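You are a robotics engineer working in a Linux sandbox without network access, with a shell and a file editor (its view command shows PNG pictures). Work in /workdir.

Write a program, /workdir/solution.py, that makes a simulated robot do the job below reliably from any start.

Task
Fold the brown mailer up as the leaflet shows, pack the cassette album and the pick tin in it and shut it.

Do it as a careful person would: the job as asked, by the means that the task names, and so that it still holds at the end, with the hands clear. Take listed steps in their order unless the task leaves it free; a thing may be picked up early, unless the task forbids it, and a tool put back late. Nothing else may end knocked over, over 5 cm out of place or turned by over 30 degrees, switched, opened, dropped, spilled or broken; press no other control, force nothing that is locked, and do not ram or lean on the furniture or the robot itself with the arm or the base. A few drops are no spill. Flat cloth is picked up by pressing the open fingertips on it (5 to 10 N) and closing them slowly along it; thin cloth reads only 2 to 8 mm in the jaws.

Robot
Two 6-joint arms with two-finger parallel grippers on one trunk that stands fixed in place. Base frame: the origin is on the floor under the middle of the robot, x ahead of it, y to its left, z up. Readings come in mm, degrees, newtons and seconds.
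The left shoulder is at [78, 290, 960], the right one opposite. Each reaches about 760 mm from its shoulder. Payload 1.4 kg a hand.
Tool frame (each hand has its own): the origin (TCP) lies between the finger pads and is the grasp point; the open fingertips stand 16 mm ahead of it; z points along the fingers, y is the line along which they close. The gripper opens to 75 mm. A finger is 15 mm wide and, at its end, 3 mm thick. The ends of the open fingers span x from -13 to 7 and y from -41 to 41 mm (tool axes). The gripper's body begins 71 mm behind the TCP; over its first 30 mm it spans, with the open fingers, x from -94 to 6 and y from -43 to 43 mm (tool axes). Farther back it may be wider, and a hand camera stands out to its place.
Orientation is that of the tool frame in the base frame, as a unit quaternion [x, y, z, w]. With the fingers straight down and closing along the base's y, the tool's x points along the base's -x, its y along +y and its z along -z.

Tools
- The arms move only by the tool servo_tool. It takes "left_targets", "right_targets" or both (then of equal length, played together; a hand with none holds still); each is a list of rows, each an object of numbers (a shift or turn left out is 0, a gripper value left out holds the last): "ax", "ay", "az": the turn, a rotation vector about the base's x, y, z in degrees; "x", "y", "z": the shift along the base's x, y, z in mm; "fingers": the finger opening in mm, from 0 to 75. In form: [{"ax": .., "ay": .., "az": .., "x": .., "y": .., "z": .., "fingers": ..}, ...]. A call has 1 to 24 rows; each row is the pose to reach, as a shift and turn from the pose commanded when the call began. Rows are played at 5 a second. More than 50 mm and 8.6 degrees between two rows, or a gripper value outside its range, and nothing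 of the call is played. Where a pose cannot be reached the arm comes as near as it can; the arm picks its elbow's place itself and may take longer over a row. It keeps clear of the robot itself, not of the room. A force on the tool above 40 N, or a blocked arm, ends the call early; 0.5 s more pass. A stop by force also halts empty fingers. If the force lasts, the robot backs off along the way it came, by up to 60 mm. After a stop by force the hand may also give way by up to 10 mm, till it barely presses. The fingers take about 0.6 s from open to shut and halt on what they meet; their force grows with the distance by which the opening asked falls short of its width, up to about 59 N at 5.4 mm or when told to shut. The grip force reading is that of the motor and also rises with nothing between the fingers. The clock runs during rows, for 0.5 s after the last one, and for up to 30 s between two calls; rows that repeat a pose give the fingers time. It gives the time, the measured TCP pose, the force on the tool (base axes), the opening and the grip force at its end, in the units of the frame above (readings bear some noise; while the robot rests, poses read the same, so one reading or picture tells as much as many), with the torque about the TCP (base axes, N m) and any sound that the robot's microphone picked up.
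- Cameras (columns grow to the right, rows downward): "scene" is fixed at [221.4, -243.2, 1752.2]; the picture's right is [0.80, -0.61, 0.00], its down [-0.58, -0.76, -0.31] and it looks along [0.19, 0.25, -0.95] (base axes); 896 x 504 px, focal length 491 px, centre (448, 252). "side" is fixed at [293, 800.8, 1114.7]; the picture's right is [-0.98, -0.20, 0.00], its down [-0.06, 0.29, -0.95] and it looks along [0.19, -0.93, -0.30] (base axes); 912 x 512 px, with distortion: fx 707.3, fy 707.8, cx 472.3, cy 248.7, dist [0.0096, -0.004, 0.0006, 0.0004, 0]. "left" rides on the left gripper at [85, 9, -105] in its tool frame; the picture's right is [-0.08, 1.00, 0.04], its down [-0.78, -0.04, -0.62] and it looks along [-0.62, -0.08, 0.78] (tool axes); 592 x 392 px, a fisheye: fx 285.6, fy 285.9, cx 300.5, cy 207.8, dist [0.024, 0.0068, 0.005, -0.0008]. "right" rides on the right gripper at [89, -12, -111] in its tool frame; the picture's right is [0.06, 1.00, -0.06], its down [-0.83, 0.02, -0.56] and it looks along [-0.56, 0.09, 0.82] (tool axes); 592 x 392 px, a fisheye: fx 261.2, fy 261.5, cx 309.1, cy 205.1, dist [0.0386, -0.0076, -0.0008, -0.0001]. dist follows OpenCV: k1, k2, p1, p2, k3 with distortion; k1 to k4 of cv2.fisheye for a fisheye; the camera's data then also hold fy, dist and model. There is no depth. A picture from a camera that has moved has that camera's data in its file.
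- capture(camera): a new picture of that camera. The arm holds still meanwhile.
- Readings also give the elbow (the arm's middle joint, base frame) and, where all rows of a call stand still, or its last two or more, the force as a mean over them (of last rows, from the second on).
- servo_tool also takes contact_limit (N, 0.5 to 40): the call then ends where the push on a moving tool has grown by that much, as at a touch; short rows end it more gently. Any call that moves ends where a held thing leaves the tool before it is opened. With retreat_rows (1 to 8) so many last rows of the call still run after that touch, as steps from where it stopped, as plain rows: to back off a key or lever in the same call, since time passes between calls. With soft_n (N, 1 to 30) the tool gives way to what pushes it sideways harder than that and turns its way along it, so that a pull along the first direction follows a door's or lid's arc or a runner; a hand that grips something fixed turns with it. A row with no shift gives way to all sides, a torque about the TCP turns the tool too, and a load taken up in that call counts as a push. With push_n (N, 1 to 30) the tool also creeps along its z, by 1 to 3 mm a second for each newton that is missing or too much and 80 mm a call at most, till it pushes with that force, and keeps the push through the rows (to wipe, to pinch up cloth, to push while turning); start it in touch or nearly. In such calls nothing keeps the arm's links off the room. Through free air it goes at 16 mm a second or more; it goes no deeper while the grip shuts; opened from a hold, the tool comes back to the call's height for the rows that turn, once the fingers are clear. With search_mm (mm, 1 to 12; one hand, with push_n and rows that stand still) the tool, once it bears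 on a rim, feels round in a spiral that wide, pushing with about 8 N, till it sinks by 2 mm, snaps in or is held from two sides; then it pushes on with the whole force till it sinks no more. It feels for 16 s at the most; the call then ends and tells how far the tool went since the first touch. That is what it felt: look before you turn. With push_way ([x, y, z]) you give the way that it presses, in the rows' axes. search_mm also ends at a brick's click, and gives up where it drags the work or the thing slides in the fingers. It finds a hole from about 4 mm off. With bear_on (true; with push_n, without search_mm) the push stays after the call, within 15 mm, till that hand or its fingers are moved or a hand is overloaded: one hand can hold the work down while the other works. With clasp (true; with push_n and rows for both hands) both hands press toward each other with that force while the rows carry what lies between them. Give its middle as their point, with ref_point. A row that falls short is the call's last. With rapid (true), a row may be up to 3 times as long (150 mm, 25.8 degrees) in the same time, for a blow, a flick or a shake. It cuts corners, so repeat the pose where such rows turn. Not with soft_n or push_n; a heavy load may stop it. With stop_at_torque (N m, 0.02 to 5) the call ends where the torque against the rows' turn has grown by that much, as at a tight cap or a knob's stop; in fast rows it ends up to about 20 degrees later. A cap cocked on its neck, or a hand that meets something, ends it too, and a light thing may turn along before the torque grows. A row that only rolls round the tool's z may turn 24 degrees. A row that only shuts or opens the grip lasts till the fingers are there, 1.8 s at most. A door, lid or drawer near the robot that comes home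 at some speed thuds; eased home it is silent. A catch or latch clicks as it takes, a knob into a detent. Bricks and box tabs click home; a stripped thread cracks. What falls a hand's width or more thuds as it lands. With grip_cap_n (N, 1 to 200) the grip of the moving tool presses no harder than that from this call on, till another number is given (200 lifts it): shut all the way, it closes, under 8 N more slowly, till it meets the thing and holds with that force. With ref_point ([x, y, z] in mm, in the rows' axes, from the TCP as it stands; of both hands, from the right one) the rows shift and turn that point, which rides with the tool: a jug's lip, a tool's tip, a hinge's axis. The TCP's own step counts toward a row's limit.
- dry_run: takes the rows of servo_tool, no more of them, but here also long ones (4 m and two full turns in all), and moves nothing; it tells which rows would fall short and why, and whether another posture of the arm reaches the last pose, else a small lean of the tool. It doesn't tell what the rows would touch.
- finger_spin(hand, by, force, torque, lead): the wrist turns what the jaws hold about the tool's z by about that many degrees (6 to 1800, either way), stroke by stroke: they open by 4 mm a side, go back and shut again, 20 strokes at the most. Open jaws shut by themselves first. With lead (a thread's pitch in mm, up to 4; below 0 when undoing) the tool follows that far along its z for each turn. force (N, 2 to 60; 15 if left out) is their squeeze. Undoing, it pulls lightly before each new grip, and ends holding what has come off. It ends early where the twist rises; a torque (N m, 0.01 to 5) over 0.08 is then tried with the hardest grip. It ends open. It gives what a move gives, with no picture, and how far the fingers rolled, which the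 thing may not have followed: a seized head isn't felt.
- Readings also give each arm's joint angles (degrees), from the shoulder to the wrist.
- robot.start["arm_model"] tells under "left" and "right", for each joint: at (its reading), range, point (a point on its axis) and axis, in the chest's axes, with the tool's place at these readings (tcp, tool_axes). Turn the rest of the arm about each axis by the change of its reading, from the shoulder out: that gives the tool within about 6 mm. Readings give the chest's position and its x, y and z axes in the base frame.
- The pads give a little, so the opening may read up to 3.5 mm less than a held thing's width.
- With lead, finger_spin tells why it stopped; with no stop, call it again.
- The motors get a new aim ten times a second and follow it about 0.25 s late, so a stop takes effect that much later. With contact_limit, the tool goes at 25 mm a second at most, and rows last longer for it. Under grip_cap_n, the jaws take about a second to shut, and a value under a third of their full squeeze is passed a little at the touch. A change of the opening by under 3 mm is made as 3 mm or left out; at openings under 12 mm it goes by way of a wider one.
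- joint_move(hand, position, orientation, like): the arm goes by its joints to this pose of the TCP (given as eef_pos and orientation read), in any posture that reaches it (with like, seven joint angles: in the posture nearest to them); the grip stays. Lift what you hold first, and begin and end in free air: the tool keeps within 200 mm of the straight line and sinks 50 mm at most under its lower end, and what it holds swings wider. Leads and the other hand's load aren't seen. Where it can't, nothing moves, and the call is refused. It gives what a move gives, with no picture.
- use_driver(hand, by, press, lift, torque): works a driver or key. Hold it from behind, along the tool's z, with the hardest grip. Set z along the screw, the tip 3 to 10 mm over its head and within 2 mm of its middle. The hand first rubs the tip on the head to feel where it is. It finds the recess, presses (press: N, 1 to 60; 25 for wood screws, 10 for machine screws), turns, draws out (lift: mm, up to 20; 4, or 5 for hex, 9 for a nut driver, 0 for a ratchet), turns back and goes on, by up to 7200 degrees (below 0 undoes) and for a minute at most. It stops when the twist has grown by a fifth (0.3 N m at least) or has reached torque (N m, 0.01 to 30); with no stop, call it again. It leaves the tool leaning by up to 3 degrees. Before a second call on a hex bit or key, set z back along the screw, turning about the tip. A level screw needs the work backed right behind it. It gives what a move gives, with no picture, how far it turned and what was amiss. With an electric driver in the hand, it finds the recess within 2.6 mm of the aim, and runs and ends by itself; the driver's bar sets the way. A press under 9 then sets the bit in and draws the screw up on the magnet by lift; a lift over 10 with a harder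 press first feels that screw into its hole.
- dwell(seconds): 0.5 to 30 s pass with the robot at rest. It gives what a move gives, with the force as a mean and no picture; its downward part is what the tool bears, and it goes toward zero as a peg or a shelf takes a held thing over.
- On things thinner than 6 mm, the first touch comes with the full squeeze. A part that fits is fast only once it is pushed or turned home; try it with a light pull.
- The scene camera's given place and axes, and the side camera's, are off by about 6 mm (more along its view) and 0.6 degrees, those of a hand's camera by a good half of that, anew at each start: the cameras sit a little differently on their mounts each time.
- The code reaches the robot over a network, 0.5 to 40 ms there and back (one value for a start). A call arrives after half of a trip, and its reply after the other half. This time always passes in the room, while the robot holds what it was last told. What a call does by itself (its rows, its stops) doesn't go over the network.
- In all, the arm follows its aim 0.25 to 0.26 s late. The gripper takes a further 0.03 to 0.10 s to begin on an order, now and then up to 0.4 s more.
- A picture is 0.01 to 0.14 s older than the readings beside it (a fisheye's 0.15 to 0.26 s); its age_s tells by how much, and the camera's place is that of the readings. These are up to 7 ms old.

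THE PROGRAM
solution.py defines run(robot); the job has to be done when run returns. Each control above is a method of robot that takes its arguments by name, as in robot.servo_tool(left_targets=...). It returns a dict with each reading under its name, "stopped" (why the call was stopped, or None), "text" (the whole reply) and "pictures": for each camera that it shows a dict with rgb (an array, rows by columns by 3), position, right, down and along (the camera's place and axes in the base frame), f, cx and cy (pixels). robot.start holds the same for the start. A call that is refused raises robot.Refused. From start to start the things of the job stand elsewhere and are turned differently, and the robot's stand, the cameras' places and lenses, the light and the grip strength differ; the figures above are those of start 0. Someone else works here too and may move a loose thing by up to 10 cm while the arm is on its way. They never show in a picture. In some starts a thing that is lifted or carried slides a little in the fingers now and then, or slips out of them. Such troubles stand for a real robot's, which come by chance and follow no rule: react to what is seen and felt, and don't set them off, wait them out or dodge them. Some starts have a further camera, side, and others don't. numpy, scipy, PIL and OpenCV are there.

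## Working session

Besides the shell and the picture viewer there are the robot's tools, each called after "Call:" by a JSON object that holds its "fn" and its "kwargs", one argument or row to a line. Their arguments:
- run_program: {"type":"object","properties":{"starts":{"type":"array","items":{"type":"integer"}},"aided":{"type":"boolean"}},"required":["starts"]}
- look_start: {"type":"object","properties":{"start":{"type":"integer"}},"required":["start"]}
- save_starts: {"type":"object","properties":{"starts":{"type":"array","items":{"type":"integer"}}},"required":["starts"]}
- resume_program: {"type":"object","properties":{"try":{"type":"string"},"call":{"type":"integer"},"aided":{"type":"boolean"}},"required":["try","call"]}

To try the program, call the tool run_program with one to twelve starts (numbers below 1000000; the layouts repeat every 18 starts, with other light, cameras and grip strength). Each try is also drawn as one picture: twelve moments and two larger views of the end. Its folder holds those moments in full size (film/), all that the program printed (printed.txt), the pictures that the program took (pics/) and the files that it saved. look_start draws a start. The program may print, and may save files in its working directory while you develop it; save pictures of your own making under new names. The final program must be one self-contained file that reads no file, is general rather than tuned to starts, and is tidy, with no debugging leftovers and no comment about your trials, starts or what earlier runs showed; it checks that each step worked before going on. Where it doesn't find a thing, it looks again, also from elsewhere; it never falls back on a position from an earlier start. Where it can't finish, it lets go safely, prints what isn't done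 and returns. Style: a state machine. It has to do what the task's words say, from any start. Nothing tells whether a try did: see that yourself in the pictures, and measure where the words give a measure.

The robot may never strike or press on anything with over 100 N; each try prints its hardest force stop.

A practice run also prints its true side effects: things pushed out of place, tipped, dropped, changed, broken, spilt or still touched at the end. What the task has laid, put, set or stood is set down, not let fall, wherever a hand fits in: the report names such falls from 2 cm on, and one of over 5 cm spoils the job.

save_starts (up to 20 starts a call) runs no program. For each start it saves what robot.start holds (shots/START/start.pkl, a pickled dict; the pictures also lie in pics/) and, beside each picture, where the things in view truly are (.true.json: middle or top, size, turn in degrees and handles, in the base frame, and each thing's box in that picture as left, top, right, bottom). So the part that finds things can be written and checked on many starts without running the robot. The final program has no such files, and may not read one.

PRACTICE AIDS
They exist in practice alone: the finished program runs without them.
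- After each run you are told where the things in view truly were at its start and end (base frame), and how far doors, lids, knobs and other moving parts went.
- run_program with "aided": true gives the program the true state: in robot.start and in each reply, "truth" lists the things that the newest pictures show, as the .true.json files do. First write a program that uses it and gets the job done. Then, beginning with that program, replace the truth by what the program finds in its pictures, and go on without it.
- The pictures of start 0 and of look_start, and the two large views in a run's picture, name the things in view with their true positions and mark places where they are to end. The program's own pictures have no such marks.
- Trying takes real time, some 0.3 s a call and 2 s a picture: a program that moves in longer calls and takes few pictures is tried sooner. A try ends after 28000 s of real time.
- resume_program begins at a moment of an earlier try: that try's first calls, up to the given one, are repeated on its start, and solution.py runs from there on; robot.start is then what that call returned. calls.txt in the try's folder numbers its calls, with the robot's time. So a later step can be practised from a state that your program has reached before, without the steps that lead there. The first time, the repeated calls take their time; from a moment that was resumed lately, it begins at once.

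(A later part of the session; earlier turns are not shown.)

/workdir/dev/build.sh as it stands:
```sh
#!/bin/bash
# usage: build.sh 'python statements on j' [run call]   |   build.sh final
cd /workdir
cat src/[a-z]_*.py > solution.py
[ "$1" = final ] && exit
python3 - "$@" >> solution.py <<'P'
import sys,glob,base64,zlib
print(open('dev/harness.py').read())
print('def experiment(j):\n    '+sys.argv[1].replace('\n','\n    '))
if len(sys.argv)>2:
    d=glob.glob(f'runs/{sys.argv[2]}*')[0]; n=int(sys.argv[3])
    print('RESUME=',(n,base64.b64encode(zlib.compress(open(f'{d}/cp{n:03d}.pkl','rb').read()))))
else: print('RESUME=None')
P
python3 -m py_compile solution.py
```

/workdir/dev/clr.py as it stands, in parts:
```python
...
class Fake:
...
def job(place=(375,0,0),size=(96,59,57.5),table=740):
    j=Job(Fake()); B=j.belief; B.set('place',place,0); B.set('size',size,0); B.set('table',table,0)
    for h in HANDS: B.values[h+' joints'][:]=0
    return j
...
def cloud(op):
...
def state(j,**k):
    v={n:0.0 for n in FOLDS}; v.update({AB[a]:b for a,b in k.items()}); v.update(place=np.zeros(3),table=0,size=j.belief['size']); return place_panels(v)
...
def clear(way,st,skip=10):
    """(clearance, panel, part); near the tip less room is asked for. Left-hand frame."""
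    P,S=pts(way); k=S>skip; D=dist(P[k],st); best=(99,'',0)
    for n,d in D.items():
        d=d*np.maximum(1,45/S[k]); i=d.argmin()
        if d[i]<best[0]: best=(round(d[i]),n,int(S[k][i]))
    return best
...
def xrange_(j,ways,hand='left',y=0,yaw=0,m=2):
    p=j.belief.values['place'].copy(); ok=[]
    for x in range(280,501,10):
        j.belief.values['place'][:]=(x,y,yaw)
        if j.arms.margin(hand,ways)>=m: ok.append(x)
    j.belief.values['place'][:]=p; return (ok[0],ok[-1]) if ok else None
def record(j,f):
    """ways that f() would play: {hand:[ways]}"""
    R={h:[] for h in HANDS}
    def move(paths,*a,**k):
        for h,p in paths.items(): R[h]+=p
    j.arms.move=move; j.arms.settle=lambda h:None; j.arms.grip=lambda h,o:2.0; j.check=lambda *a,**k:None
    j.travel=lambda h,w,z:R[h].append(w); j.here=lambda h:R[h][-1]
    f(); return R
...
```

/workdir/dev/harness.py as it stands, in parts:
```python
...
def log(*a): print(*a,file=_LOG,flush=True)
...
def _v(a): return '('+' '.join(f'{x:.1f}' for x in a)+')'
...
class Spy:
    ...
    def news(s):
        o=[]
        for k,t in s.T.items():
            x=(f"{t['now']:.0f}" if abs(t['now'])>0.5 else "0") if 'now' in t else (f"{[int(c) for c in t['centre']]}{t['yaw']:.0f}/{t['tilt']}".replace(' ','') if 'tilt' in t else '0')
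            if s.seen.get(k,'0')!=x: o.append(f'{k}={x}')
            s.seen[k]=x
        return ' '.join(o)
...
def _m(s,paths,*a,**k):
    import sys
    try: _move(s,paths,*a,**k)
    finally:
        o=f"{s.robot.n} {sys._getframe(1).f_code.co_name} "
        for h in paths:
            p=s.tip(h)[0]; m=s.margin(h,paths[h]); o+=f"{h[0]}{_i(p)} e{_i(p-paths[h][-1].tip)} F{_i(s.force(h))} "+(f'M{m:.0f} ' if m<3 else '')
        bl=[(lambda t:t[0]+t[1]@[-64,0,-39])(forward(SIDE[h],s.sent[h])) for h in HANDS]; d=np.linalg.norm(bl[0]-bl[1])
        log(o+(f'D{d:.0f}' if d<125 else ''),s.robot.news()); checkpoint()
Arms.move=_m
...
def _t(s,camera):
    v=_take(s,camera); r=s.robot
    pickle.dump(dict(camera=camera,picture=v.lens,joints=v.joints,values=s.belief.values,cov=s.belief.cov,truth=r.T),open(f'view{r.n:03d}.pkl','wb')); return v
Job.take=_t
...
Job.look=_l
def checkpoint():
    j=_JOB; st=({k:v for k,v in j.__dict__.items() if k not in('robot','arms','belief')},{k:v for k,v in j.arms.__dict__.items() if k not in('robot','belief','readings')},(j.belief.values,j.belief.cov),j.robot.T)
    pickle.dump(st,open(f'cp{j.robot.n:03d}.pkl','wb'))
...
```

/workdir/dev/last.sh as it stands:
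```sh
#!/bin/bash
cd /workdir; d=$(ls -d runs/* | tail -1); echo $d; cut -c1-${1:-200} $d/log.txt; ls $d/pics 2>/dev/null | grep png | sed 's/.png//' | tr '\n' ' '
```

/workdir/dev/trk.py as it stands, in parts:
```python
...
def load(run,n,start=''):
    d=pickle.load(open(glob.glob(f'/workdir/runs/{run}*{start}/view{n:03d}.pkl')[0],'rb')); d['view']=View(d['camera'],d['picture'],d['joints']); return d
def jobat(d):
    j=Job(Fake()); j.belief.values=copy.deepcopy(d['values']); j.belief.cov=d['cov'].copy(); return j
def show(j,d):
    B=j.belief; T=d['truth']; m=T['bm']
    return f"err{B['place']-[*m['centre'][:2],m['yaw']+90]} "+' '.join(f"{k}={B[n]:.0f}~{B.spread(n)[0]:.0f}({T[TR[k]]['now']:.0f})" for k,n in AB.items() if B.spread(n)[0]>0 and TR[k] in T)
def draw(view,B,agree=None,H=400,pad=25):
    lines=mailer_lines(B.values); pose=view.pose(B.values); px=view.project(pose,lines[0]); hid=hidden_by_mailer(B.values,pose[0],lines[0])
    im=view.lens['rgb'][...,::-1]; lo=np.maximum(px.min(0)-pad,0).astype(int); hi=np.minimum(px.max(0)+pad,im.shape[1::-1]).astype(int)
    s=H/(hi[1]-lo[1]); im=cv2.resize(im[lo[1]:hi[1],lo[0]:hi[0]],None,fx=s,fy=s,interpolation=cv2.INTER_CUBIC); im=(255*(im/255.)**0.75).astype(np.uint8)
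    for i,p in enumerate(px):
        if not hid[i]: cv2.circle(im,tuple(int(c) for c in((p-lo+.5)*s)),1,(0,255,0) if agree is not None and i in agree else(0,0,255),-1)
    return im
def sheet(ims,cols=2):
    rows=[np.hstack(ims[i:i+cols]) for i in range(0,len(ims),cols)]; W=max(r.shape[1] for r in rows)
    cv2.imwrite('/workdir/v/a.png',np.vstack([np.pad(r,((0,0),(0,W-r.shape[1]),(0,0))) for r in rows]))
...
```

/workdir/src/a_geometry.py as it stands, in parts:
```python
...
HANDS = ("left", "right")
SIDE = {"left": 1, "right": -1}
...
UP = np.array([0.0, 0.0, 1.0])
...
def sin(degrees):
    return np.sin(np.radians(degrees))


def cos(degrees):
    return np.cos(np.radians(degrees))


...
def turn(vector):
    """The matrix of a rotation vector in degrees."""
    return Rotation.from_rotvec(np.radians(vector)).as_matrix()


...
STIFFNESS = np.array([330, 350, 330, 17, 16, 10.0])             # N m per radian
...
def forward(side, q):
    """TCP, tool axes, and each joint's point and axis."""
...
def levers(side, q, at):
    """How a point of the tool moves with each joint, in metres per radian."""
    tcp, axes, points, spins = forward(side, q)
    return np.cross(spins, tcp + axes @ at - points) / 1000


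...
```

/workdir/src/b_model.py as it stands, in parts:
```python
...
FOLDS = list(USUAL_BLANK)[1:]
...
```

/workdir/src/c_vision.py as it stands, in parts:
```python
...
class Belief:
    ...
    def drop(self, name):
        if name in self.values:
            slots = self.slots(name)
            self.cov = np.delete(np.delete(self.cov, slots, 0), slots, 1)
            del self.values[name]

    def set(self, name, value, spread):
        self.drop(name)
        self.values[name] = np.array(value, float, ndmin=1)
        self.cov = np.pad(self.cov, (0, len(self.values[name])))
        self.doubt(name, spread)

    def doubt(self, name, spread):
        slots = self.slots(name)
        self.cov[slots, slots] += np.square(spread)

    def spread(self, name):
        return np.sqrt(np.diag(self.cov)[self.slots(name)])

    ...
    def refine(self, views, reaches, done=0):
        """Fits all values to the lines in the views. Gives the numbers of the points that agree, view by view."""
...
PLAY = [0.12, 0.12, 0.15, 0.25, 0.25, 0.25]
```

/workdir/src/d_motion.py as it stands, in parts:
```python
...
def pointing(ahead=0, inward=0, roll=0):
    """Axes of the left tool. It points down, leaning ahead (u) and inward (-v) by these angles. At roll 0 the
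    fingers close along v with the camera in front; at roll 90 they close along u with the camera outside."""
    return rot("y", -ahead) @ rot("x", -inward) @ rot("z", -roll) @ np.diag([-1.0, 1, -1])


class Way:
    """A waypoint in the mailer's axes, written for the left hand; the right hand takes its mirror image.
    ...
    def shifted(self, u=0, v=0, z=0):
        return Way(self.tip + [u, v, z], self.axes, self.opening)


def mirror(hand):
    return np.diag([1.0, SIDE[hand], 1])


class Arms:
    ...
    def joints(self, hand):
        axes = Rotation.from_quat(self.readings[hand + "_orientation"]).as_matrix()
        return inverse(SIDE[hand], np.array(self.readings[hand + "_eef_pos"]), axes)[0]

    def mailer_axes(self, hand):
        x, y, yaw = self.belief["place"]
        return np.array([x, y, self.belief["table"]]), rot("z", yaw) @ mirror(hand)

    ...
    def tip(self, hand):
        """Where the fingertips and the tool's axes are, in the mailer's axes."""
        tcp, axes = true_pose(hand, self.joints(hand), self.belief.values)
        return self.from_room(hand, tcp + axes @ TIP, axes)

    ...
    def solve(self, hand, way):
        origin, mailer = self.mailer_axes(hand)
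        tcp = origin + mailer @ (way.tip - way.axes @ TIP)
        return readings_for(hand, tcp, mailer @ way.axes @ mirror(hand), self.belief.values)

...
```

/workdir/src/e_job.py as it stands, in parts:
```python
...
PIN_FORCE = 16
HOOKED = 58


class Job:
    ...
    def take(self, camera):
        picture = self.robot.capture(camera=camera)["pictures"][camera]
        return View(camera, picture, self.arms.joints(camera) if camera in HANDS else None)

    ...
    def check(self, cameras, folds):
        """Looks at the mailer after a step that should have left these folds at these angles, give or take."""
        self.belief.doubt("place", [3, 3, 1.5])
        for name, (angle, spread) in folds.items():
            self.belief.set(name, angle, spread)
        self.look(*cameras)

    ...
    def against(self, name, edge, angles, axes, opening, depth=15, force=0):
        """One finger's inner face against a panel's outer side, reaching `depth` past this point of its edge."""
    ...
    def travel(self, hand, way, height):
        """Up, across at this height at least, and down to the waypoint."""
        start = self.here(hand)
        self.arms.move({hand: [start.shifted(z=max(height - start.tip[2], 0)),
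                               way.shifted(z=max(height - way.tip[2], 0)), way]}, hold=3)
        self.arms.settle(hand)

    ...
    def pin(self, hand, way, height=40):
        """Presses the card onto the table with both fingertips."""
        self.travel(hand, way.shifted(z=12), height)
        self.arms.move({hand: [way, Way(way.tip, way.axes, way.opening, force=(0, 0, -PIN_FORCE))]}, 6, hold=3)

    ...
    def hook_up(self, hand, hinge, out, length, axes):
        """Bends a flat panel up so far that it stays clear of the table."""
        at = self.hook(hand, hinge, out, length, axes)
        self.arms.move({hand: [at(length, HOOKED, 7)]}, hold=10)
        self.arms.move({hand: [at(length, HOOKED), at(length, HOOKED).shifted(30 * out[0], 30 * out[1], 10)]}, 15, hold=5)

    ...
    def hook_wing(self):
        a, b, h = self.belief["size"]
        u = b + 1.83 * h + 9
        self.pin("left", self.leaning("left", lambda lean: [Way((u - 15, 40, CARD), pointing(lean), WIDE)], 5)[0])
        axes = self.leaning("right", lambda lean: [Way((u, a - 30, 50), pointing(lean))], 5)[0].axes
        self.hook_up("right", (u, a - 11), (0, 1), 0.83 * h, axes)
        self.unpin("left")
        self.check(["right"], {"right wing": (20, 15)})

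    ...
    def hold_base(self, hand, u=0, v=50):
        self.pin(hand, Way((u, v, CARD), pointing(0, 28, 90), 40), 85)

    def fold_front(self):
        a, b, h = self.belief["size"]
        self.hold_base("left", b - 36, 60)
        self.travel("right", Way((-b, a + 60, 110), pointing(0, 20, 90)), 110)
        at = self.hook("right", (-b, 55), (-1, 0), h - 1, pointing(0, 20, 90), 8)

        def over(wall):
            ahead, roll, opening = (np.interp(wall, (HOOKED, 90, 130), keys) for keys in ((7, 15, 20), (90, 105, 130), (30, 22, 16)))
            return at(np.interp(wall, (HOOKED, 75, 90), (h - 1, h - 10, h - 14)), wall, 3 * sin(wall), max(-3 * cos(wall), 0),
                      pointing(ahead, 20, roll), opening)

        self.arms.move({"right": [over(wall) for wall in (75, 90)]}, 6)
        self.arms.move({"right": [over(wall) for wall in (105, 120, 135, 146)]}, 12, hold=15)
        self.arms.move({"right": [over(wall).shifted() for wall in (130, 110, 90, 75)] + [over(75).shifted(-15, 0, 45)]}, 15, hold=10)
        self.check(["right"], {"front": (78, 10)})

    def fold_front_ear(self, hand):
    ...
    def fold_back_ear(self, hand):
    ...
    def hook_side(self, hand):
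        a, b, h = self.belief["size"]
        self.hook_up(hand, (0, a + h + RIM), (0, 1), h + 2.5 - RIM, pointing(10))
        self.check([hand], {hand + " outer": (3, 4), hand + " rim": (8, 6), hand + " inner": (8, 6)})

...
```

```bash
cd /workdir
cat >> dev/clr.py <<'E'
def gapq(ql,qr,ol=3,orr=3):
    from scipy.spatial.distance import cdist
    C=[]
    for s,q,o in((1,ql,ol),(-1,qr,orr)):
        t,A,J,_=forward(s,q); P,S=cloud(o); P=t+P[S!=150]@A.T; w=t+A@[-44,0,-120]
        X=np.array([w,(w+J[4])/2,J[4],(J[4]+J[3])/2,J[3],J[3]*.8+J[2]*.2,J[3]*.6+J[2]*.4])
        C.append((np.vstack([P,X]),np.r_[np.zeros(len(P)),[48,48,50,52,55,50,45]]))
    return round((cdist(C[0][0],C[1][0])-C[0][1][:,None]-C[1][1]).min())
def cmdq(j,hand,way):
    q=j.arms.solve(hand,way)[0]; return q+np.degrees(levers(SIDE[hand],q,mirror(hand)@way.contact)@j.arms.mailer_axes(hand)[1]@way.force/STIFFNESS)
def gap(j,wl,wr): return gapq(cmdq(j,'left',wl),cmdq(j,'right',wr),wl.opening,wr.opening)
E
python3 - <<'E'
from dev.ed import *
rep("""        bl=[(lambda t:t[0]+t[1]@[-64,0,-39])(forward(SIDE[h],s.sent[h])) for h in HANDS]; d=np.linalg.norm(bl[0]-bl[1])
        log(o+(f'D{d:.0f}' if d<125 else ''),s.robot.news()); checkpoint()""","        log(o,s.robot.news()); checkpoint()",'dev/harness.py')
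sub('hook','''
    def hook(self, hand, hinge, out, length, axes, push=7, opening=30):
        """Sets a fingertip on the table by a flat panel's edge, lets it slide against the edge as it comes off
        the table, and takes the panel up so far that it stays clear of the table."""
        hinge, out = np.array([*hinge, 0.0]), np.array([*out, 0.0])
        finger, axes = np.sign(axes[:, 1] @ out), turn(7 * np.cross(UP, out)) @ axes

        def at(radius, rise, push=0, down=0):
            return Way(hinge + radius * (out * cos(rise) + UP * sin(rise)), axes, opening, finger, -push * out - down * UP)

        self.travel(hand, at(length + 5, 0).shifted(z=12), 60)
        self.arms.move({hand: [at(length + 5, 0), at(length + 5, 0, 0, 5)]}, 5, hold=2)
        hinge[2] = np.clip(self.arms.tip(hand)[0][2] - at(length, 0).tip[2], -3, 2)
        self.arms.move({hand: [at(length + 5, 0, 0, 2), at(length, 0, push, 2)]}, 4, hold=1)
        self.arms.move({hand: [at(length, 0, push), at(length, 5, push)]}, 0.6)
        self.arms.move({hand: [at(length, rise, push * (1 - rise / 180)) for rise in (15, 30, 45, 58)]}, 8, hold=10)
        self.arms.move({hand: [at(length, 58), at(length, 58).shifted(*(30 * out + 10 * UP))]}, 15, hold=5)
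''')
sub('hook_up','')
rep('\nHOOKED = 58','')
rep('self.hook_up("right"','self.hook("right"'); rep('self.hook_up(hand','self.hook(hand')
sub('fold_front','''
    def hook_front(self):
        a, b, h = self.belief["size"]
        self.hold_base("left", b - 36, 35)
        self.travel("right", Way((-b, a + 60, 110), pointing(10, 30, 60)), 60)
        self.hook("right", (-b, 50), (-1, 0), h - 1, pointing(0, 8, 90))
        self.check(["right"], {"front": (20, 15)})

    def fold_front(self):
        a, b, h = self.belief["size"]

        def before(wall, force=3):
            return self.against("front", (1 - b - h, 65), [wall], pointing(22, 20, 90), 30, force=force)

        first = before(self.belief["front"], 0)
        self.travel("right", first.shifted(u=-12), 30)
        self.arms.move({"right": [first, first.pressing(3, 0, 0), before(40).pressing(3, 0, 0)] + [before(wall) for wall in range(50, 91, 10)]}, 8, hold=2)
        self.arms.move({"right": [before(wall) for wall in (100, 115, 130, 146)]}, 15, hold=15)
        self.arms.move({"right": [before(wall, 0) for wall in range(130, 59, -10)] + [before(60).shifted(-10, 0, 50)]}, 15, hold=10)
        self.check(["right"], {"front": (80, 12)})
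''')
rep('''        return Way(self.tip + [u, v, z], self.axes, self.opening)
''','''        return Way(self.tip + [u, v, z], self.axes, self.opening)

    def pressing(self, u=0, v=0, z=0):
        return Way(self.tip, self.axes, self.opening, force=(u, v, z))
''','src/d_motion.py')
rep('Way(way.tip, way.axes, way.opening, force=(0, 0, -PIN_FORCE))','way.pressing(z=-PIN_FORCE)')
E
cat > dev/t1.py <<'E'
from dev.clr import *
j=job((395,0,0)); a,b,h=j.belief['size']; j.belief.set('front',20,0)
R=record(j,lambda:(j.hook_front(),j.fold_front())); H=R['left'][-1]
print(xrange_(j,R['right'],'right'),clear(H,state(j,F=142,B=78)))
print([gap(j,H,w) for w in R['right']])
j.belief.set('front',72,0);j.belief.set('back',72,0)
R=record(j,lambda:(j.hold_base('left',0,70),j.fold_front_ear('right'),j.fold_back_ear('right'))); H=R['left'][-1]
print([gap(j,H,w) for w in R['right']])
E
python3 -m dev.t1;  dev/build.sh 'j.hook_front(); need("F",10); j.fold_front(); need("F",60)
j.unpin("left"); j.hold_base("left",0,70); j.fold_front_ear("right"); snap("scene"); j.fold_back_ear("right"); snap("scene")' 025 55
```

```text
(380, 500) (3, 'front', 43)
[149, 43, 43, 44, 43, 25, 24, 25, 24, 21, 17, 11, 19, 49, 79, 67, 63, 54, 48, 44, 40, 38, 35, 32, 26, 20, 15, 19, 23, 28, 33, 37, 41, 44, 49, 63]
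[125, 121, 115, 121, 118, 106, 94, 81, 71, 62, 54, 50, 62, 71, 81, 94, 106, 118, 116, 215, 178, 179, 177, 173, 167, 159, 149, 139, 114, 77, 50, 44, 77, 114, 139, 149, 159, 167, 203]
```

Call:
{"fn": "resume_program", "kwargs": {
  "try": "025_start0",
  "call": 55,
  "aided": true
}}

```text
start 0: the program ran to its end; ended at 130 s after 11 calls; force stops 0; side effects: order is still touched; picture: runs/033_start0/film.png
truly, at the start (base frame, mm): brown mailer middle [386.0, 23.0, 739.0], turned -93.0 degrees; cassette album middle [509.0, 304.0, 771.0], turned -88.0 degrees; brown mailer inside top [390.0, 23.0, 740.0], turned -93.0 degrees; pick tin middle [470.0, -324.0, 746.0], turned 140.0 degrees; brown mailer left front ear middle [308.0, 147.0, 739.0], turned to -0.0 degrees (shut 90.0, open 0.0); brown mailer left outer wall middle [393.0, 151.0, 739.0], turned to -0.0 degrees (shut 90.0, open 0.0); brown mailer left wall top middle [394.0, 183.0, 739.0], turned to 0.0 degrees (shut 90.0, open 0.0); brown mailer front wall middle [301.0, 27.0, 739.0], turned to 0.0 degrees (shut 90.0, open 0.0); brown mailer left inner wall middle [396.0, 215.0, 739.0], turned to 0.0 degrees (shut 90.0, open 0.0); brown mailer left back ear middle [477.0, 139.0, 739.0], turned to 0.0 degrees (shut 90.0, open 0.0); brown mailer back wall middle [472.0, 19.0, 739.0], turned to -0.0 degrees (shut 90.0, open 0.0); brown mailer right front ear middle [296.0, -93.0, 739.0], turned to -0.0 degrees (shut 90.0, open 0.0); brown mailer right outer wall middle [380.0, -104.0, 739.0], turned to -0.0 degrees (shut 90.0, open 0.0); brown mailer left lid wing middle [562.0, 123.0, 739.0], turned to 0.0 degrees (shut 90.0, open 0.0); brown mailer lid middle [556.0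, 15.0, 739.0], turned to -0.0 degrees (shut 90.0, open 0.0); brown mailer right wall top middle [378.0, -137.0, 739.0], turned to 0.0 degrees (shut 90.0, open 0.0)
truly, at the end (base frame, mm): brown mailer middle [395.0, -36.0, 739.0], turned -85.0 degrees; cassette album middle [509.0, 304.0, 771.0], turned -88.0 degrees; brown mailer inside top [399.0, -36.0, 740.0], turned -85.0 degrees; pick tin middle [470.0, -324.0, 746.0], turned 140.0 degrees; brown mailer back wall middle [460.0, -30.0, 767.0], turned to 74.2 degrees (shut 90.0, open 0.0); brown mailer left outer wall middle [384.0, 91.0, 739.0], turned to 0.0 degrees (shut 90.0, open 0.0); brown mailer front wall middle [310.0, -44.0, 739.0], turned to 0.0 degrees (shut 90.0, open 0.0); brown mailer left back ear middle [450.0, 89.0, 765.0], turned to -3.8 degrees (shut 90.0, open 0.0); brown mailer right front ear middle [322.0, -164.0, 739.0], turned to 0.0 degrees (shut 90.0, open 0.0); brown mailer lid middle [482.0, -28.0, 848.0], turned to 0.7 degrees (shut 90.0, open 0.0); brown mailer left wall top middle [381.0, 123.0, 739.0], turned to 0.1 degrees (shut 90.0, open 0.0); brown mailer left front ear middle [300.0, 75.0, 739.0], turned to 1.0 degrees (shut 90.0, open 0.0); brown mailer left lid wing middle [472.0, 80.0, 849.0], turned to 0.1 degrees (shut 90.0, open 0.0); brown mailer right outer wall middle [407.0, -163.0, 739.0], turned to 0.0 degrees (shut 90.0, open 0.0); brown mailer left inner wall middle [378.0, 155.0, 739.0], turned to 0.0 degrees (shut 90.0, open 0.0); brown mailer right back ear middle [472.0, -150.0, 765.0], turned to -3.8 degrees (shut 90.0, open 0.0)
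truly, parts that move: brown mailer left front ear turns from 90 (shut) to 0 (open) degrees: -0 at the start, -0 to 1 on the way, 1 at the end; brown mailer left outer wall turns from 90 (shut) to 0 (open) degrees: -0 at the start, -0 to -0 on the way, 0 at the end; brown mailer left wall top turns from 90 (shut) to 0 (open) degrees: 0 at the start, 0 to 0.1 on the way, 0.1 at the end; brown mailer front wall turns from 90 (shut) to 0 (open) degrees: 0 at the start, 0 to 4.5 on the way, 0 at the end; brown mailer left inner wall turns from 90 (shut) to 0 (open) degrees: 0 at the start, 0 to 0 on the way, 0 at the end; brown mailer left back ear turns from 90 (shut) to 0 (open) degrees: 0 at the start, -3.8 to 0 on the way, -3.8 at the end; brown mailer back wall turns from 90 (shut) to 0 (open) degrees: -0 at the start, -0 to 76.2 on the way, 74.2 at the end; brown mailer right front ear turns from 90 (shut) to 0 (open) degrees: -0 at the start, -0 to -0 on the way, 0 at the end
```

```bash
cd /workdir && dev/last.sh
```

```text
runs/033_start0
56 travel l(23 35 14) e(2 0 -1) F(0 0 0)  bm=[395,-36,739]-85/0 ca=[509,304,771]-88/0 pt=[470,-324,746]140/0 lfe=1 F=1 lbe=-4 B=74 L=1 rbe=-4 rlw=32
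57 pin l(17 36 2) e(-4 1 -1) F(-2 2 22)  
58 travel r(-58 158 109) e(-1 -1 -1) F(1 0 0)  
59 travel r(-106 51 14) e(0 1 0) F(0 0 0)  
60 hook r(-106 52 3) e(-1 2 1) F(-2 1 13)  
61 hook r(-95 49 5) e(5 -1 2) F(-6 0 0)  F=0
62 hook r(-95 49 10) e(5 -1 2) F(-4 1 -3)  F=4
63 hook r(-54 44 58) e(19 -6 5) F(-1 1 0)  F=0
64 hook r(-102 50 63) e(1 0 0) F(1 -1 -1)  
65 LOOK ('right',) (388.0 -28.9 8.9) f=16~2 b=78 rbe=-2 rw=25 67 | 
File "solution.py", line 1016, in experiment | File "solution.py", line 1004, in need | <run_path>.Failed: F=0.0 | 
66 snap ('scene',) 
END bm=[395,-36,739]-85/0 ca=[509,304,771]-88/0 pt=[470,-324,746]140/0 lfe=1 lbe=-4 B=74 L=1 rbe=-4 rlw=32
077_scene 090_right 091_scene 
```

```bash
cd /workdir && cat > dev/t3.py <<'E'
from dev.trk import *
ims=[]
for r,n in(('033',65),('029',65)):
    d=load(r,n); j=jobat(d); print(show(j,d),j.belief.spread('place')); ims.append(draw(d['view'],j.belief,H=480)); ag,im=see(j,d); ims.append(im); print(show(j,d),len(ag))
sheet(ims)
E
python3 -m dev.t3
```

```text
err[-2.4  3.4 -0.2] F=20~15(0) B=78~0(74) L=-1~1(1) rbe=-2~1(-4) rw=25~1(32) [5.1 4.4 1.5]
err[-7.   7.1  3.9] F=16~2(0) B=78~0(74) L=-1~1(1) rbe=-2~1(-4) rw=25~1(32) 67
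err[-4.4  3.4 -1.2] F=78~10(0) B=78~0(74) L=-1~1(1) rbe=-2~1(-4) rw=25~1(32) [5.1 4.4 1.5]
err[-3.6  4.1  0. ] F=87~0(0) B=77~0(74) L=-0~0(1) rbe=-2~1(-4) rw=25~1(32) 125Traceback (most recent call last):
  File "<frozen runpy>", line 203, in _run_module_as_main
  File "<frozen runpy>", line 88, in _run_code
  File "/workdir/dev/t3.py", line 5, in <module>
    sheet(ims)
    ~~~~~^^^^^
  File "/workdir/dev/trk.py", line 20, in sheet
    rows=[np.hstack(ims[i:i+cols]) for i in range(0,len(ims),cols)]; W=max(r.shape[1] for r in rows)
          ~~~~~~~~~^^^^^^^^^^^^^^^
    return _nx.concatenate(arrs, 1, dtype=dtype, casting=casting)
           ~~~~~~~~~~~~~~~^^^^^^^^^^^^^^^^^^^^^^^^^^^^^^^^^^^^^^^
ValueError: all the input array dimensions except for the concatenation axis must match exactly, but along dimension 0, the array at index 0 has size 480 and the array at index 1 has size 400
```

View /workdir/v/a.png

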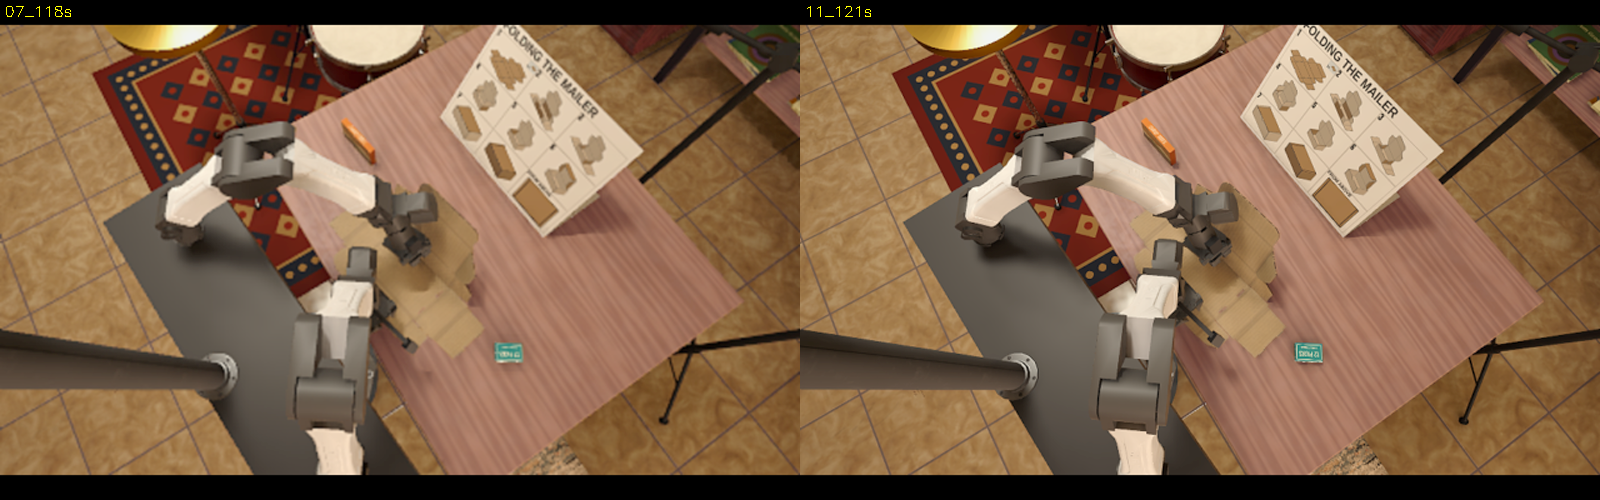

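```bash
cd /workdir && sed -i 's/,H=480//' dev/t3.py && python3 -m dev.t3 >/dev/null; python3 -c "
import pickle
d=pickle.load(open('runs/033_start0/view065.pkl','rb')); print(d['values']['size'],d['values']['place'],d['values']['table']); print(d['truth']['bm'],d['truth']['i'])"
```

```text
[98.1783369  56.75320494 59.38429833] [392.60348153 -32.55162082   4.84983913] [734.77505092]
{'name': 'brown mailer', 'centre': [395.0, -36.0, 739.0], 'size': [196.0, 113.0, 3.0], 'yaw': -85.0, 'tilt': 0, 'foot_top_z': [737.0, 740.0]} {'name': 'brown mailer inside', 'top': [399.0, -36.0, 740.0], 'size': [152.0, 86.0], 'yaw': -85.0}
```

View /workdir/v/a.png

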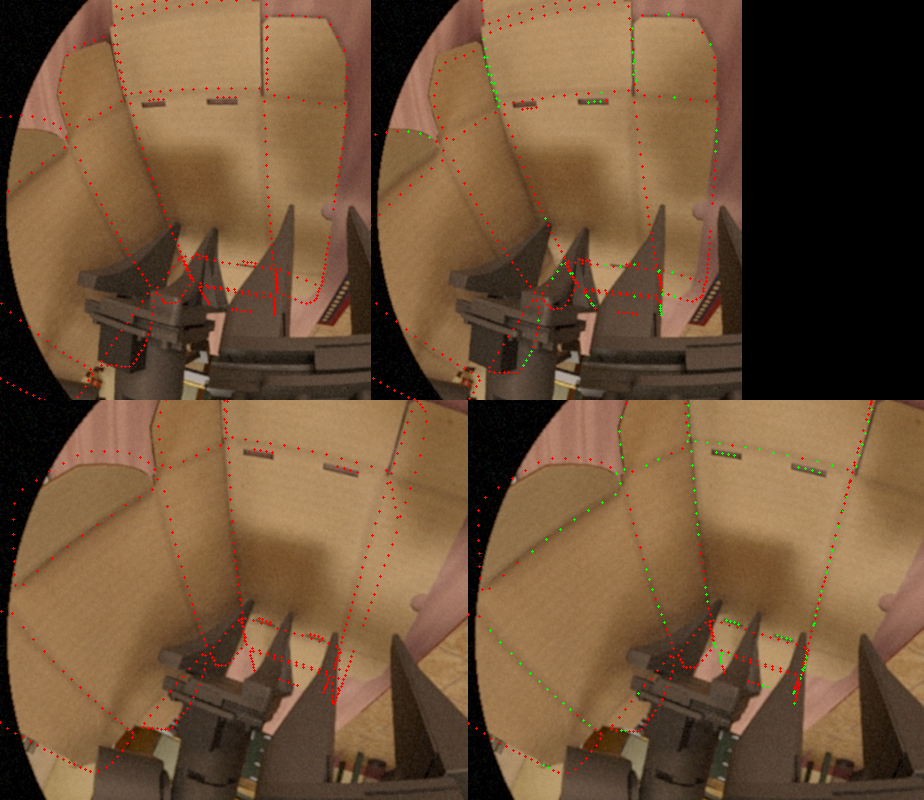

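```bash
cd /workdir
python3 - <<'E'
from dev.ed import *
rep("truth=r.T),open","truth=r.T,arms={h:(s.arms.joints(h),s.arms.readings[h+'_finger_gap']) for h in HANDS}),open",'dev/harness.py')
rep("def checkpoint():","""_TR={'front':'F','back':'B','lid':'L','tuck':'T',**{f'{h} {n}':h[0]+k for h in HANDS for n,k in(('front ear','fe'),('back ear','be'),('wing','lw'),('outer','ow'),('rim','wt'),('inner','iw'))}}
def _aided(s,cameras,folds=None,*a,**k):
    B=s.belief; views=[s.take(c) for c in cameras]; T=s.robot.T; m=T['bm']; p=np.array([*m['centre'][:2],m['yaw']+90])
    if not hasattr(s,'gauge'): s.gauge=(B['place']-p)*[1,1,0]
    if (np.abs(B['place']-p-s.gauge)>[1.5,1.5,0.8]).any(): B.set('place',p+s.gauge,[1,1,0.4])
    else: B.doubt('place',[.5,.5,.2])
    for n in FOLDS: B.set(n,T[_TR[n]]['now'],0.5)
    for v in views:
        if v.camera in HANDS: B.set(v.name,np.zeros(6),PLAY)
    c=[len(x) for x in B.refine(views,(4,2,2))] if views else 0
    for v in views: B.drop(v.name)
    log(s.robot.n,'AID',_v(B['place']-p-s.gauge),c,s.robot.news()); checkpoint()
_check=Job.check; Job.check=_aided
def checkpoint():""",'dev/harness.py')
sub('hook','''
    def hook(self, hand, hinge, out, length, axes, push=9, opening=30):
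        """Sets a fingertip on the table by a flat panel's edge, presses on the edge and takes it up
        so far that it stays clear of the table."""
        hinge, out = np.array([*hinge, 0.0]), np.array([*out, 0.0])
        finger, axes = np.sign(axes[:, 1] @ out), turn(7 * np.cross(UP, out)) @ axes

        def at(radius, rise, push=0, down=0):
            return Way(hinge + radius * (out * cos(rise) + UP * sin(rise)), axes, opening, finger, -push * out - down * UP)

        self.travel(hand, at(length + 5, 0).shifted(z=12), 60)
        self.arms.move({hand: [at(length + 5, 0), at(length, 0, 4, 1)]}, 4, hold=2)
        self.arms.move({hand: [at(length, 0, 3, 10), at(length, 0, push, 8)]}, 4, hold=2)
        self.arms.move({hand: [at(length, 0, push), at(length, 3, push)]}, 1.5)
        self.arms.move({hand: [at(length, rise, push * (1 - rise / 180)) for rise in (15, 30, 45, 58)]}, 8, hold=10)
        caught = (self.arms.tip(hand)[0] - at(length, 58).tip) @ out > -12
        self.arms.move({hand: [at(length, 58), at(length, 58).shifted(*(30 * out + 10 * UP))]}, 15, hold=5)
        return caught
''')
E
dev/build.sh 'j.check([]); j.hook_front(); need("F",10); j.fold_front(); need("F",60)
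j.unpin("left"); j.hold_base("left",0,70); j.fold_front_ear("right"); snap("scene"); j.fold_back_ear("right"); snap("scene")' 025 55
```

```text
(no output)
```

Call:
{"fn": "resume_program", "kwargs": {
  "try": "025_start0",
  "call": 55,
  "aided": true
}}

```text
start 0: the program ran to its end; ended at 129 s after 11 calls; force stops 0; side effects: order is still touched; picture: runs/034_start0/film.png
truly, at the start (base frame, mm): brown mailer middle [386.0, 23.0, 739.0], turned -93.0 degrees; cassette album middle [509.0, 304.0, 771.0], turned -88.0 degrees; brown mailer inside top [390.0, 23.0, 740.0], turned -93.0 degrees; pick tin middle [470.0, -324.0, 746.0], turned 140.0 degrees; brown mailer left front ear middle [308.0, 147.0, 739.0], turned to -0.0 degrees (shut 90.0, open 0.0); brown mailer left outer wall middle [393.0, 151.0, 739.0], turned to -0.0 degrees (shut 90.0, open 0.0); brown mailer left wall top middle [394.0, 183.0, 739.0], turned to 0.0 degrees (shut 90.0, open 0.0); brown mailer front wall middle [301.0, 27.0, 739.0], turned to 0.0 degrees (shut 90.0, open 0.0); brown mailer left inner wall middle [396.0, 215.0, 739.0], turned to 0.0 degrees (shut 90.0, open 0.0); brown mailer left back ear middle [477.0, 139.0, 739.0], turned to 0.0 degrees (shut 90.0, open 0.0); brown mailer back wall middle [472.0, 19.0, 739.0], turned to -0.0 degrees (shut 90.0, open 0.0); brown mailer right front ear middle [296.0, -93.0, 739.0], turned to -0.0 degrees (shut 90.0, open 0.0); brown mailer right outer wall middle [380.0, -104.0, 739.0], turned to -0.0 degrees (shut 90.0, open 0.0); brown mailer left lid wing middle [562.0, 123.0, 739.0], turned to 0.0 degrees (shut 90.0, open 0.0); brown mailer lid middle [556.0, 15.0, 739.0], turned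 to -0.0 degrees (shut 90.0, open 0.0); brown mailer right wall top middle [378.0, -137.0, 739.0], turned to 0.0 degrees (shut 90.0, open 0.0)
truly, at the end (base frame, mm): brown mailer middle [397.0, -36.0, 739.0], turned -84.0 degrees; cassette album middle [509.0, 304.0, 771.0], turned -88.0 degrees; brown mailer inside top [400.0, -36.0, 740.0], turned -84.0 degrees; pick tin middle [470.0, -324.0, 746.0], turned 140.0 degrees; brown mailer back wall middle [461.0, -30.0, 767.0], turned to 74.1 degrees (shut 90.0, open 0.0); brown mailer left outer wall middle [384.0, 91.0, 739.0], turned to 0.1 degrees (shut 90.0, open 0.0); brown mailer front wall middle [312.0, -44.0, 739.0], turned to 0.0 degrees (shut 90.0, open 0.0); brown mailer left back ear middle [450.0, 90.0, 765.0], turned to -3.8 degrees (shut 90.0, open 0.0); brown mailer right front ear middle [324.0, -164.0, 739.0], turned to 0.0 degrees (shut 90.0, open 0.0); brown mailer lid middle [483.0, -28.0, 848.0], turned to 0.7 degrees (shut 90.0, open 0.0); brown mailer left wall top middle [381.0, 123.0, 739.0], turned to 0.1 degrees (shut 90.0, open 0.0); brown mailer left front ear middle [301.0, 75.0, 739.0], turned to 1.0 degrees (shut 90.0, open 0.0); brown mailer left lid wing middle [473.0, 80.0, 849.0], turned to 0.1 degrees (shut 90.0, open 0.0); brown mailer right outer wall middle [409.0, -163.0, 739.0], turned to 0.0 degrees (shut 90.0, open 0.0); brown mailer left inner wall middle [378.0, 155.0, 739.0], turned to 0.0 degrees (shut 90.0, open 0.0); brown mailer right back ear middle [474.0, -149.0, 765.0], turned to -3.8 degrees (shut 90.0, open 0.0)
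truly, parts that move: brown mailer left front ear turns from 90 (shut) to 0 (open) degrees: -0 at the start, -0 to 1 on the way, 1 at the end; brown mailer left outer wall turns from 90 (shut) to 0 (open) degrees: -0 at the start, -0 to 0.1 on the way, 0.1 at the end; brown mailer left wall top turns from 90 (shut) to 0 (open) degrees: 0 at the start, 0 to 0.1 on the way, 0.1 at the end; brown mailer front wall turns from 90 (shut) to 0 (open) degrees: 0 at the start, 0 to 1.7 on the way, 0 at the end; brown mailer left inner wall turns from 90 (shut) to 0 (open) degrees: 0 at the start, 0 to 0 on the way, 0 at the end; brown mailer left back ear turns from 90 (shut) to 0 (open) degrees: 0 at the start, -3.8 to 0 on the way, -3.8 at the end; brown mailer back wall turns from 90 (shut) to 0 (open) degrees: -0 at the start, -0 to 76.2 on the way, 74.1 at the end; brown mailer right front ear turns from 90 (shut) to 0 (open) degrees: -0 at the start, -0 to -0 on the way, 0 at the end
```

```bash
cd /workdir && dev/last.sh
```

```text
runs/034_start0
55 AID (0.0 0.0 -0.2) 0 bm=[395,-36,739]-85/0 ca=[509,304,771]-88/0 pt=[470,-324,746]140/0 lfe=1 F=1 B=76 L=1 rbe=-4 rlw=32
56 travel l(23 35 14) e(2 0 -1) F(0 0 0)  lbe=-4 B=74
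57 pin l(18 37 2) e(-3 2 -1) F(-1 3 22)  
58 travel r(-58 158 109) e(-1 -1 -1) F(1 0 0)  
59 travel r(-106 51 14) e(-1 1 0) F(0 0 0)  
60 hook r(-103 52 4) e(-3 2 2) F(-6 1 8)  F=0
61 hook r(-103 53 4) e(-2 3 2) F(-7 -2 15)  
62 hook r(-93 51 8) e(7 1 3) F(-6 1 -2)  bm=[396,-36,739]-85/0 F=2
63 hook r(-48 43 58) e(25 -7 7) F(-1 1 0)  bm=[397,-36,739]-84/0 F=0
64 hook r(-101 50 62) e(1 0 1) F(1 -1 0)  
65 AID (0.0 0.1 -0.1) [140] 
File "solution.py", line 1030, in experiment | File "solution.py", line 1018, in need | <run_path>.Failed: F=0.0 | 
66 snap ('scene',) 
END bm=[397,-36,739]-84/0 ca=[509,304,771]-88/0 pt=[470,-324,746]140/0 lfe=1 lbe=-4 B=74 L=1 rbe=-4 rlw=32
077_scene 090_right 091_scene 
```

```bash
cd /workdir && grep -h -B1 " hook " runs/02[4567]*/log.txt | cut -c1-150
dev/build.sh 'j.check([]); a,b,h=j.belief["size"]; A=j.arms; H="right"
j.hold_base("left", b - 36, 35); j.travel(H, Way((-b, a + 60, 110), pointing(10, 30, 60)), 60)
L=h-1
for lean,op in((7,30),(4,60)):
    def at(r,rise,push=0,down=0,dz=0): return Way((-b-r*cos(rise),50,r*sin(rise)+dz),pointing(lean,0,90),op,-1,(push,0,-down))
    j.travel(H,at(L+4,0).shifted(z=12),40)
    A.move({H:[at(L+4,0,0,4)]},5,hold=4); snap(H)
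    for dz in(0,1,2): A.move({H:[at(L,0,4,1,dz)]},4,hold=3)
    snap(H); A.move({H:[at(L,0,4,10)]},4,hold=3); A.move({H:[at(L,0,9,8)]},4,hold=4); snap(H)
    for r in(0,3,7,12,18,25): A.move({H:[at(L,r,9)]},3,hold=3)
    snap(H); A.move({H:[at(L,0,9)]},5); A.move({H:[at(L+8,10)]},5)' 025 55
```

```text
20 travel r(172.6 115.3 14.3) e(-1.7 1.1 -1.1) F(-2.1 1.3 -0.3)  
21 hook r(171.5 103.0 4.6) e(-2.7 -6.2 1.3) F(-4.0 8.8 0.2)  bm=[387,23,739]-93/0
22 hook r(172.2 78.4 48.3) e(-2.1 -7.6 3.2) F(-2.7 4.5 3.6)  rlw=64
23 hook r(173.2 116.7 52.8) e(-1.0 0.7 -2.3) F(2.2 -1.4 -0.6)  rlw=32
--
59 travel r(-99.9 54.0 12.5) e(-7.1 4.0 -2.9) F(0.3 0.4 0.4)  
60 hook r(-92.7 53.2 4.7) e(-4.8 3.2 1.4) F(-12.1 9.4 23.1)  
61 hook r(-30.1 46.7 63.2) e(30.3 -3.3 10.4) F(-1.3 0.2 0.0)  bm=[399,-37,739]-84/0
62 hook r(-91.8 50.6 61.1) e(-1.4 0.6 -1.7) F(1.3 -0.2 -0.6)  
--
59 travel r(-109 49 14) e(-4 4 0) F(0 -1 0)  
60 hook r(-94 47 5) e(6 2 3) F(-7 0 4)  
   ?? 61 ['right hand out of reach, approached as far as the arm can: row 8 (row 8: the arm would meet the other arm; short by 5.0 mm and 1.0 degrees)
61 hook r(-74 48 48) e(-1 3 -3) F(-5 2 0)  bm=[397,-37,739]-84/0 F=48 L=0
62 hook r(-107 46 58) e(-5 1 -3) F(1 -1 -1)  F=20
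--
59 travel r(-106 56 14) e(-1 1 0) F(0 0 0)  
60 hook r(-94 56 5) e(6 1 3) F(-8 -1 3)  
61 hook r(-51 49 55) e(21 -6 4) F(0 0 -1)  bm=[399,-37,739]-83/0 F=21
62 hook r(-104 57 60) e(-1 2 -1) F(1 -1 -1)  
```

Call:
{"fn": "resume_program", "kwargs": {
  "try": "025_start0",
  "call": 55,
  "aided": true
}}

```text
start 0: the program ran to its end; ended at 156 s after 41 calls; force stops 1, the hardest at 48 N; side effects: order is still touched; order front is still touched; picture: runs/035_start0/film.png
truly, at the start (base frame, mm): brown mailer middle [386.0, 23.0, 739.0], turned -93.0 degrees; cassette album middle [509.0, 304.0, 771.0], turned -88.0 degrees; brown mailer inside top [390.0, 23.0, 740.0], turned -93.0 degrees; pick tin middle [470.0, -324.0, 746.0], turned 140.0 degrees; brown mailer left front ear middle [308.0, 147.0, 739.0], turned to -0.0 degrees (shut 90.0, open 0.0); brown mailer left outer wall middle [393.0, 151.0, 739.0], turned to -0.0 degrees (shut 90.0, open 0.0); brown mailer left wall top middle [394.0, 183.0, 739.0], turned to 0.0 degrees (shut 90.0, open 0.0); brown mailer front wall middle [301.0, 27.0, 739.0], turned to 0.0 degrees (shut 90.0, open 0.0); brown mailer left inner wall middle [396.0, 215.0, 739.0], turned to 0.0 degrees (shut 90.0, open 0.0); brown mailer left back ear middle [477.0, 139.0, 739.0], turned to 0.0 degrees (shut 90.0, open 0.0); brown mailer back wall middle [472.0, 19.0, 739.0], turned to -0.0 degrees (shut 90.0, open 0.0); brown mailer right front ear middle [296.0, -93.0, 739.0], turned to -0.0 degrees (shut 90.0, open 0.0); brown mailer right outer wall middle [380.0, -104.0, 739.0], turned to -0.0 degrees (shut 90.0, open 0.0); brown mailer left lid wing middle [562.0, 123.0, 739.0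], turned to 0.0 degrees (shut 90.0, open 0.0); brown mailer lid middle [556.0, 15.0, 739.0], turned to -0.0 degrees (shut 90.0, open 0.0); brown mailer right wall top middle [378.0, -137.0, 739.0], turned to 0.0 degrees (shut 90.0, open 0.0)
truly, at the end (base frame, mm): brown mailer middle [398.0, -36.0, 739.0], turned -84.0 degrees; cassette album middle [509.0, 304.0, 771.0], turned -88.0 degrees; brown mailer inside top [402.0, -36.0, 740.0], turned -84.0 degrees; pick tin middle [470.0, -324.0, 746.0], turned 140.0 degrees; brown mailer front wall middle [314.0, -46.0, 739.0], turned to 0.1 degrees (shut 90.0, open 0.0); brown mailer back wall middle [463.0, -29.0, 767.0], turned to 74.1 degrees (shut 90.0, open 0.0); brown mailer right front ear middle [328.0, -165.0, 739.0], turned to 0.0 degrees (shut 90.0, open 0.0); brown mailer left outer wall middle [384.0, 91.0, 739.0], turned to 0.1 degrees (shut 90.0, open 0.0); brown mailer left back ear middle [451.0, 90.0, 765.0], turned to -3.8 degrees (shut 90.0, open 0.0); brown mailer lid middle [485.0, -27.0, 848.0], turned to 0.7 degrees (shut 90.0, open 0.0); brown mailer right outer wall middle [412.0, -163.0, 739.0], turned to 0.0 degrees (shut 90.0, open 0.0); brown mailer left wall top middle [381.0, 123.0, 739.0], turned to 0.1 degrees (shut 90.0, open 0.0); brown mailer left front ear middle [301.0, 74.0, 739.0], turned to 1.0 degrees (shut 90.0, open 0.0); brown mailer left lid wing middle [473.0, 81.0, 849.0], turned to 0.1 degrees (shut 90.0, open 0.0); brown mailer right wall top middle [416.0, -196.0, 739.0], turned to -0.0 degrees (shut 90.0, open 0.0); brown mailer left inner wall middle [377.0, 155.0, 739.0], turned to 0.0 degrees (shut 90.0, open 0.0)
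truly, parts that move: brown mailer left front ear turns from 90 (shut) to 0 (open) degrees: -0 at the start, -0 to 1 on the way, 1 at the end; brown mailer left outer wall turns from 90 (shut) to 0 (open) degrees: -0 at the start, -0 to 0.1 on the way, 0.1 at the end; brown mailer left wall top turns from 90 (shut) to 0 (open) degrees: 0 at the start, 0 to 0.1 on the way, 0.1 at the end; brown mailer front wall turns from 90 (shut) to 0 (open) degrees: 0 at the start, 0 to 12.1 on the way, 0.1 at the end; brown mailer left inner wall turns from 90 (shut) to 0 (open) degrees: 0 at the start, 0 to 0 on the way, 0 at the end; brown mailer left back ear turns from 90 (shut) to 0 (open) degrees: 0 at the start, -3.8 to 0 on the way, -3.8 at the end; brown mailer back wall turns from 90 (shut) to 0 (open) degrees: -0 at the start, -0 to 76.2 on the way, 74.1 at the end; brown mailer right front ear turns from 90 (shut) to 0 (open) degrees: -0 at the start, -0 to -0 on the way, 0 at the end
```

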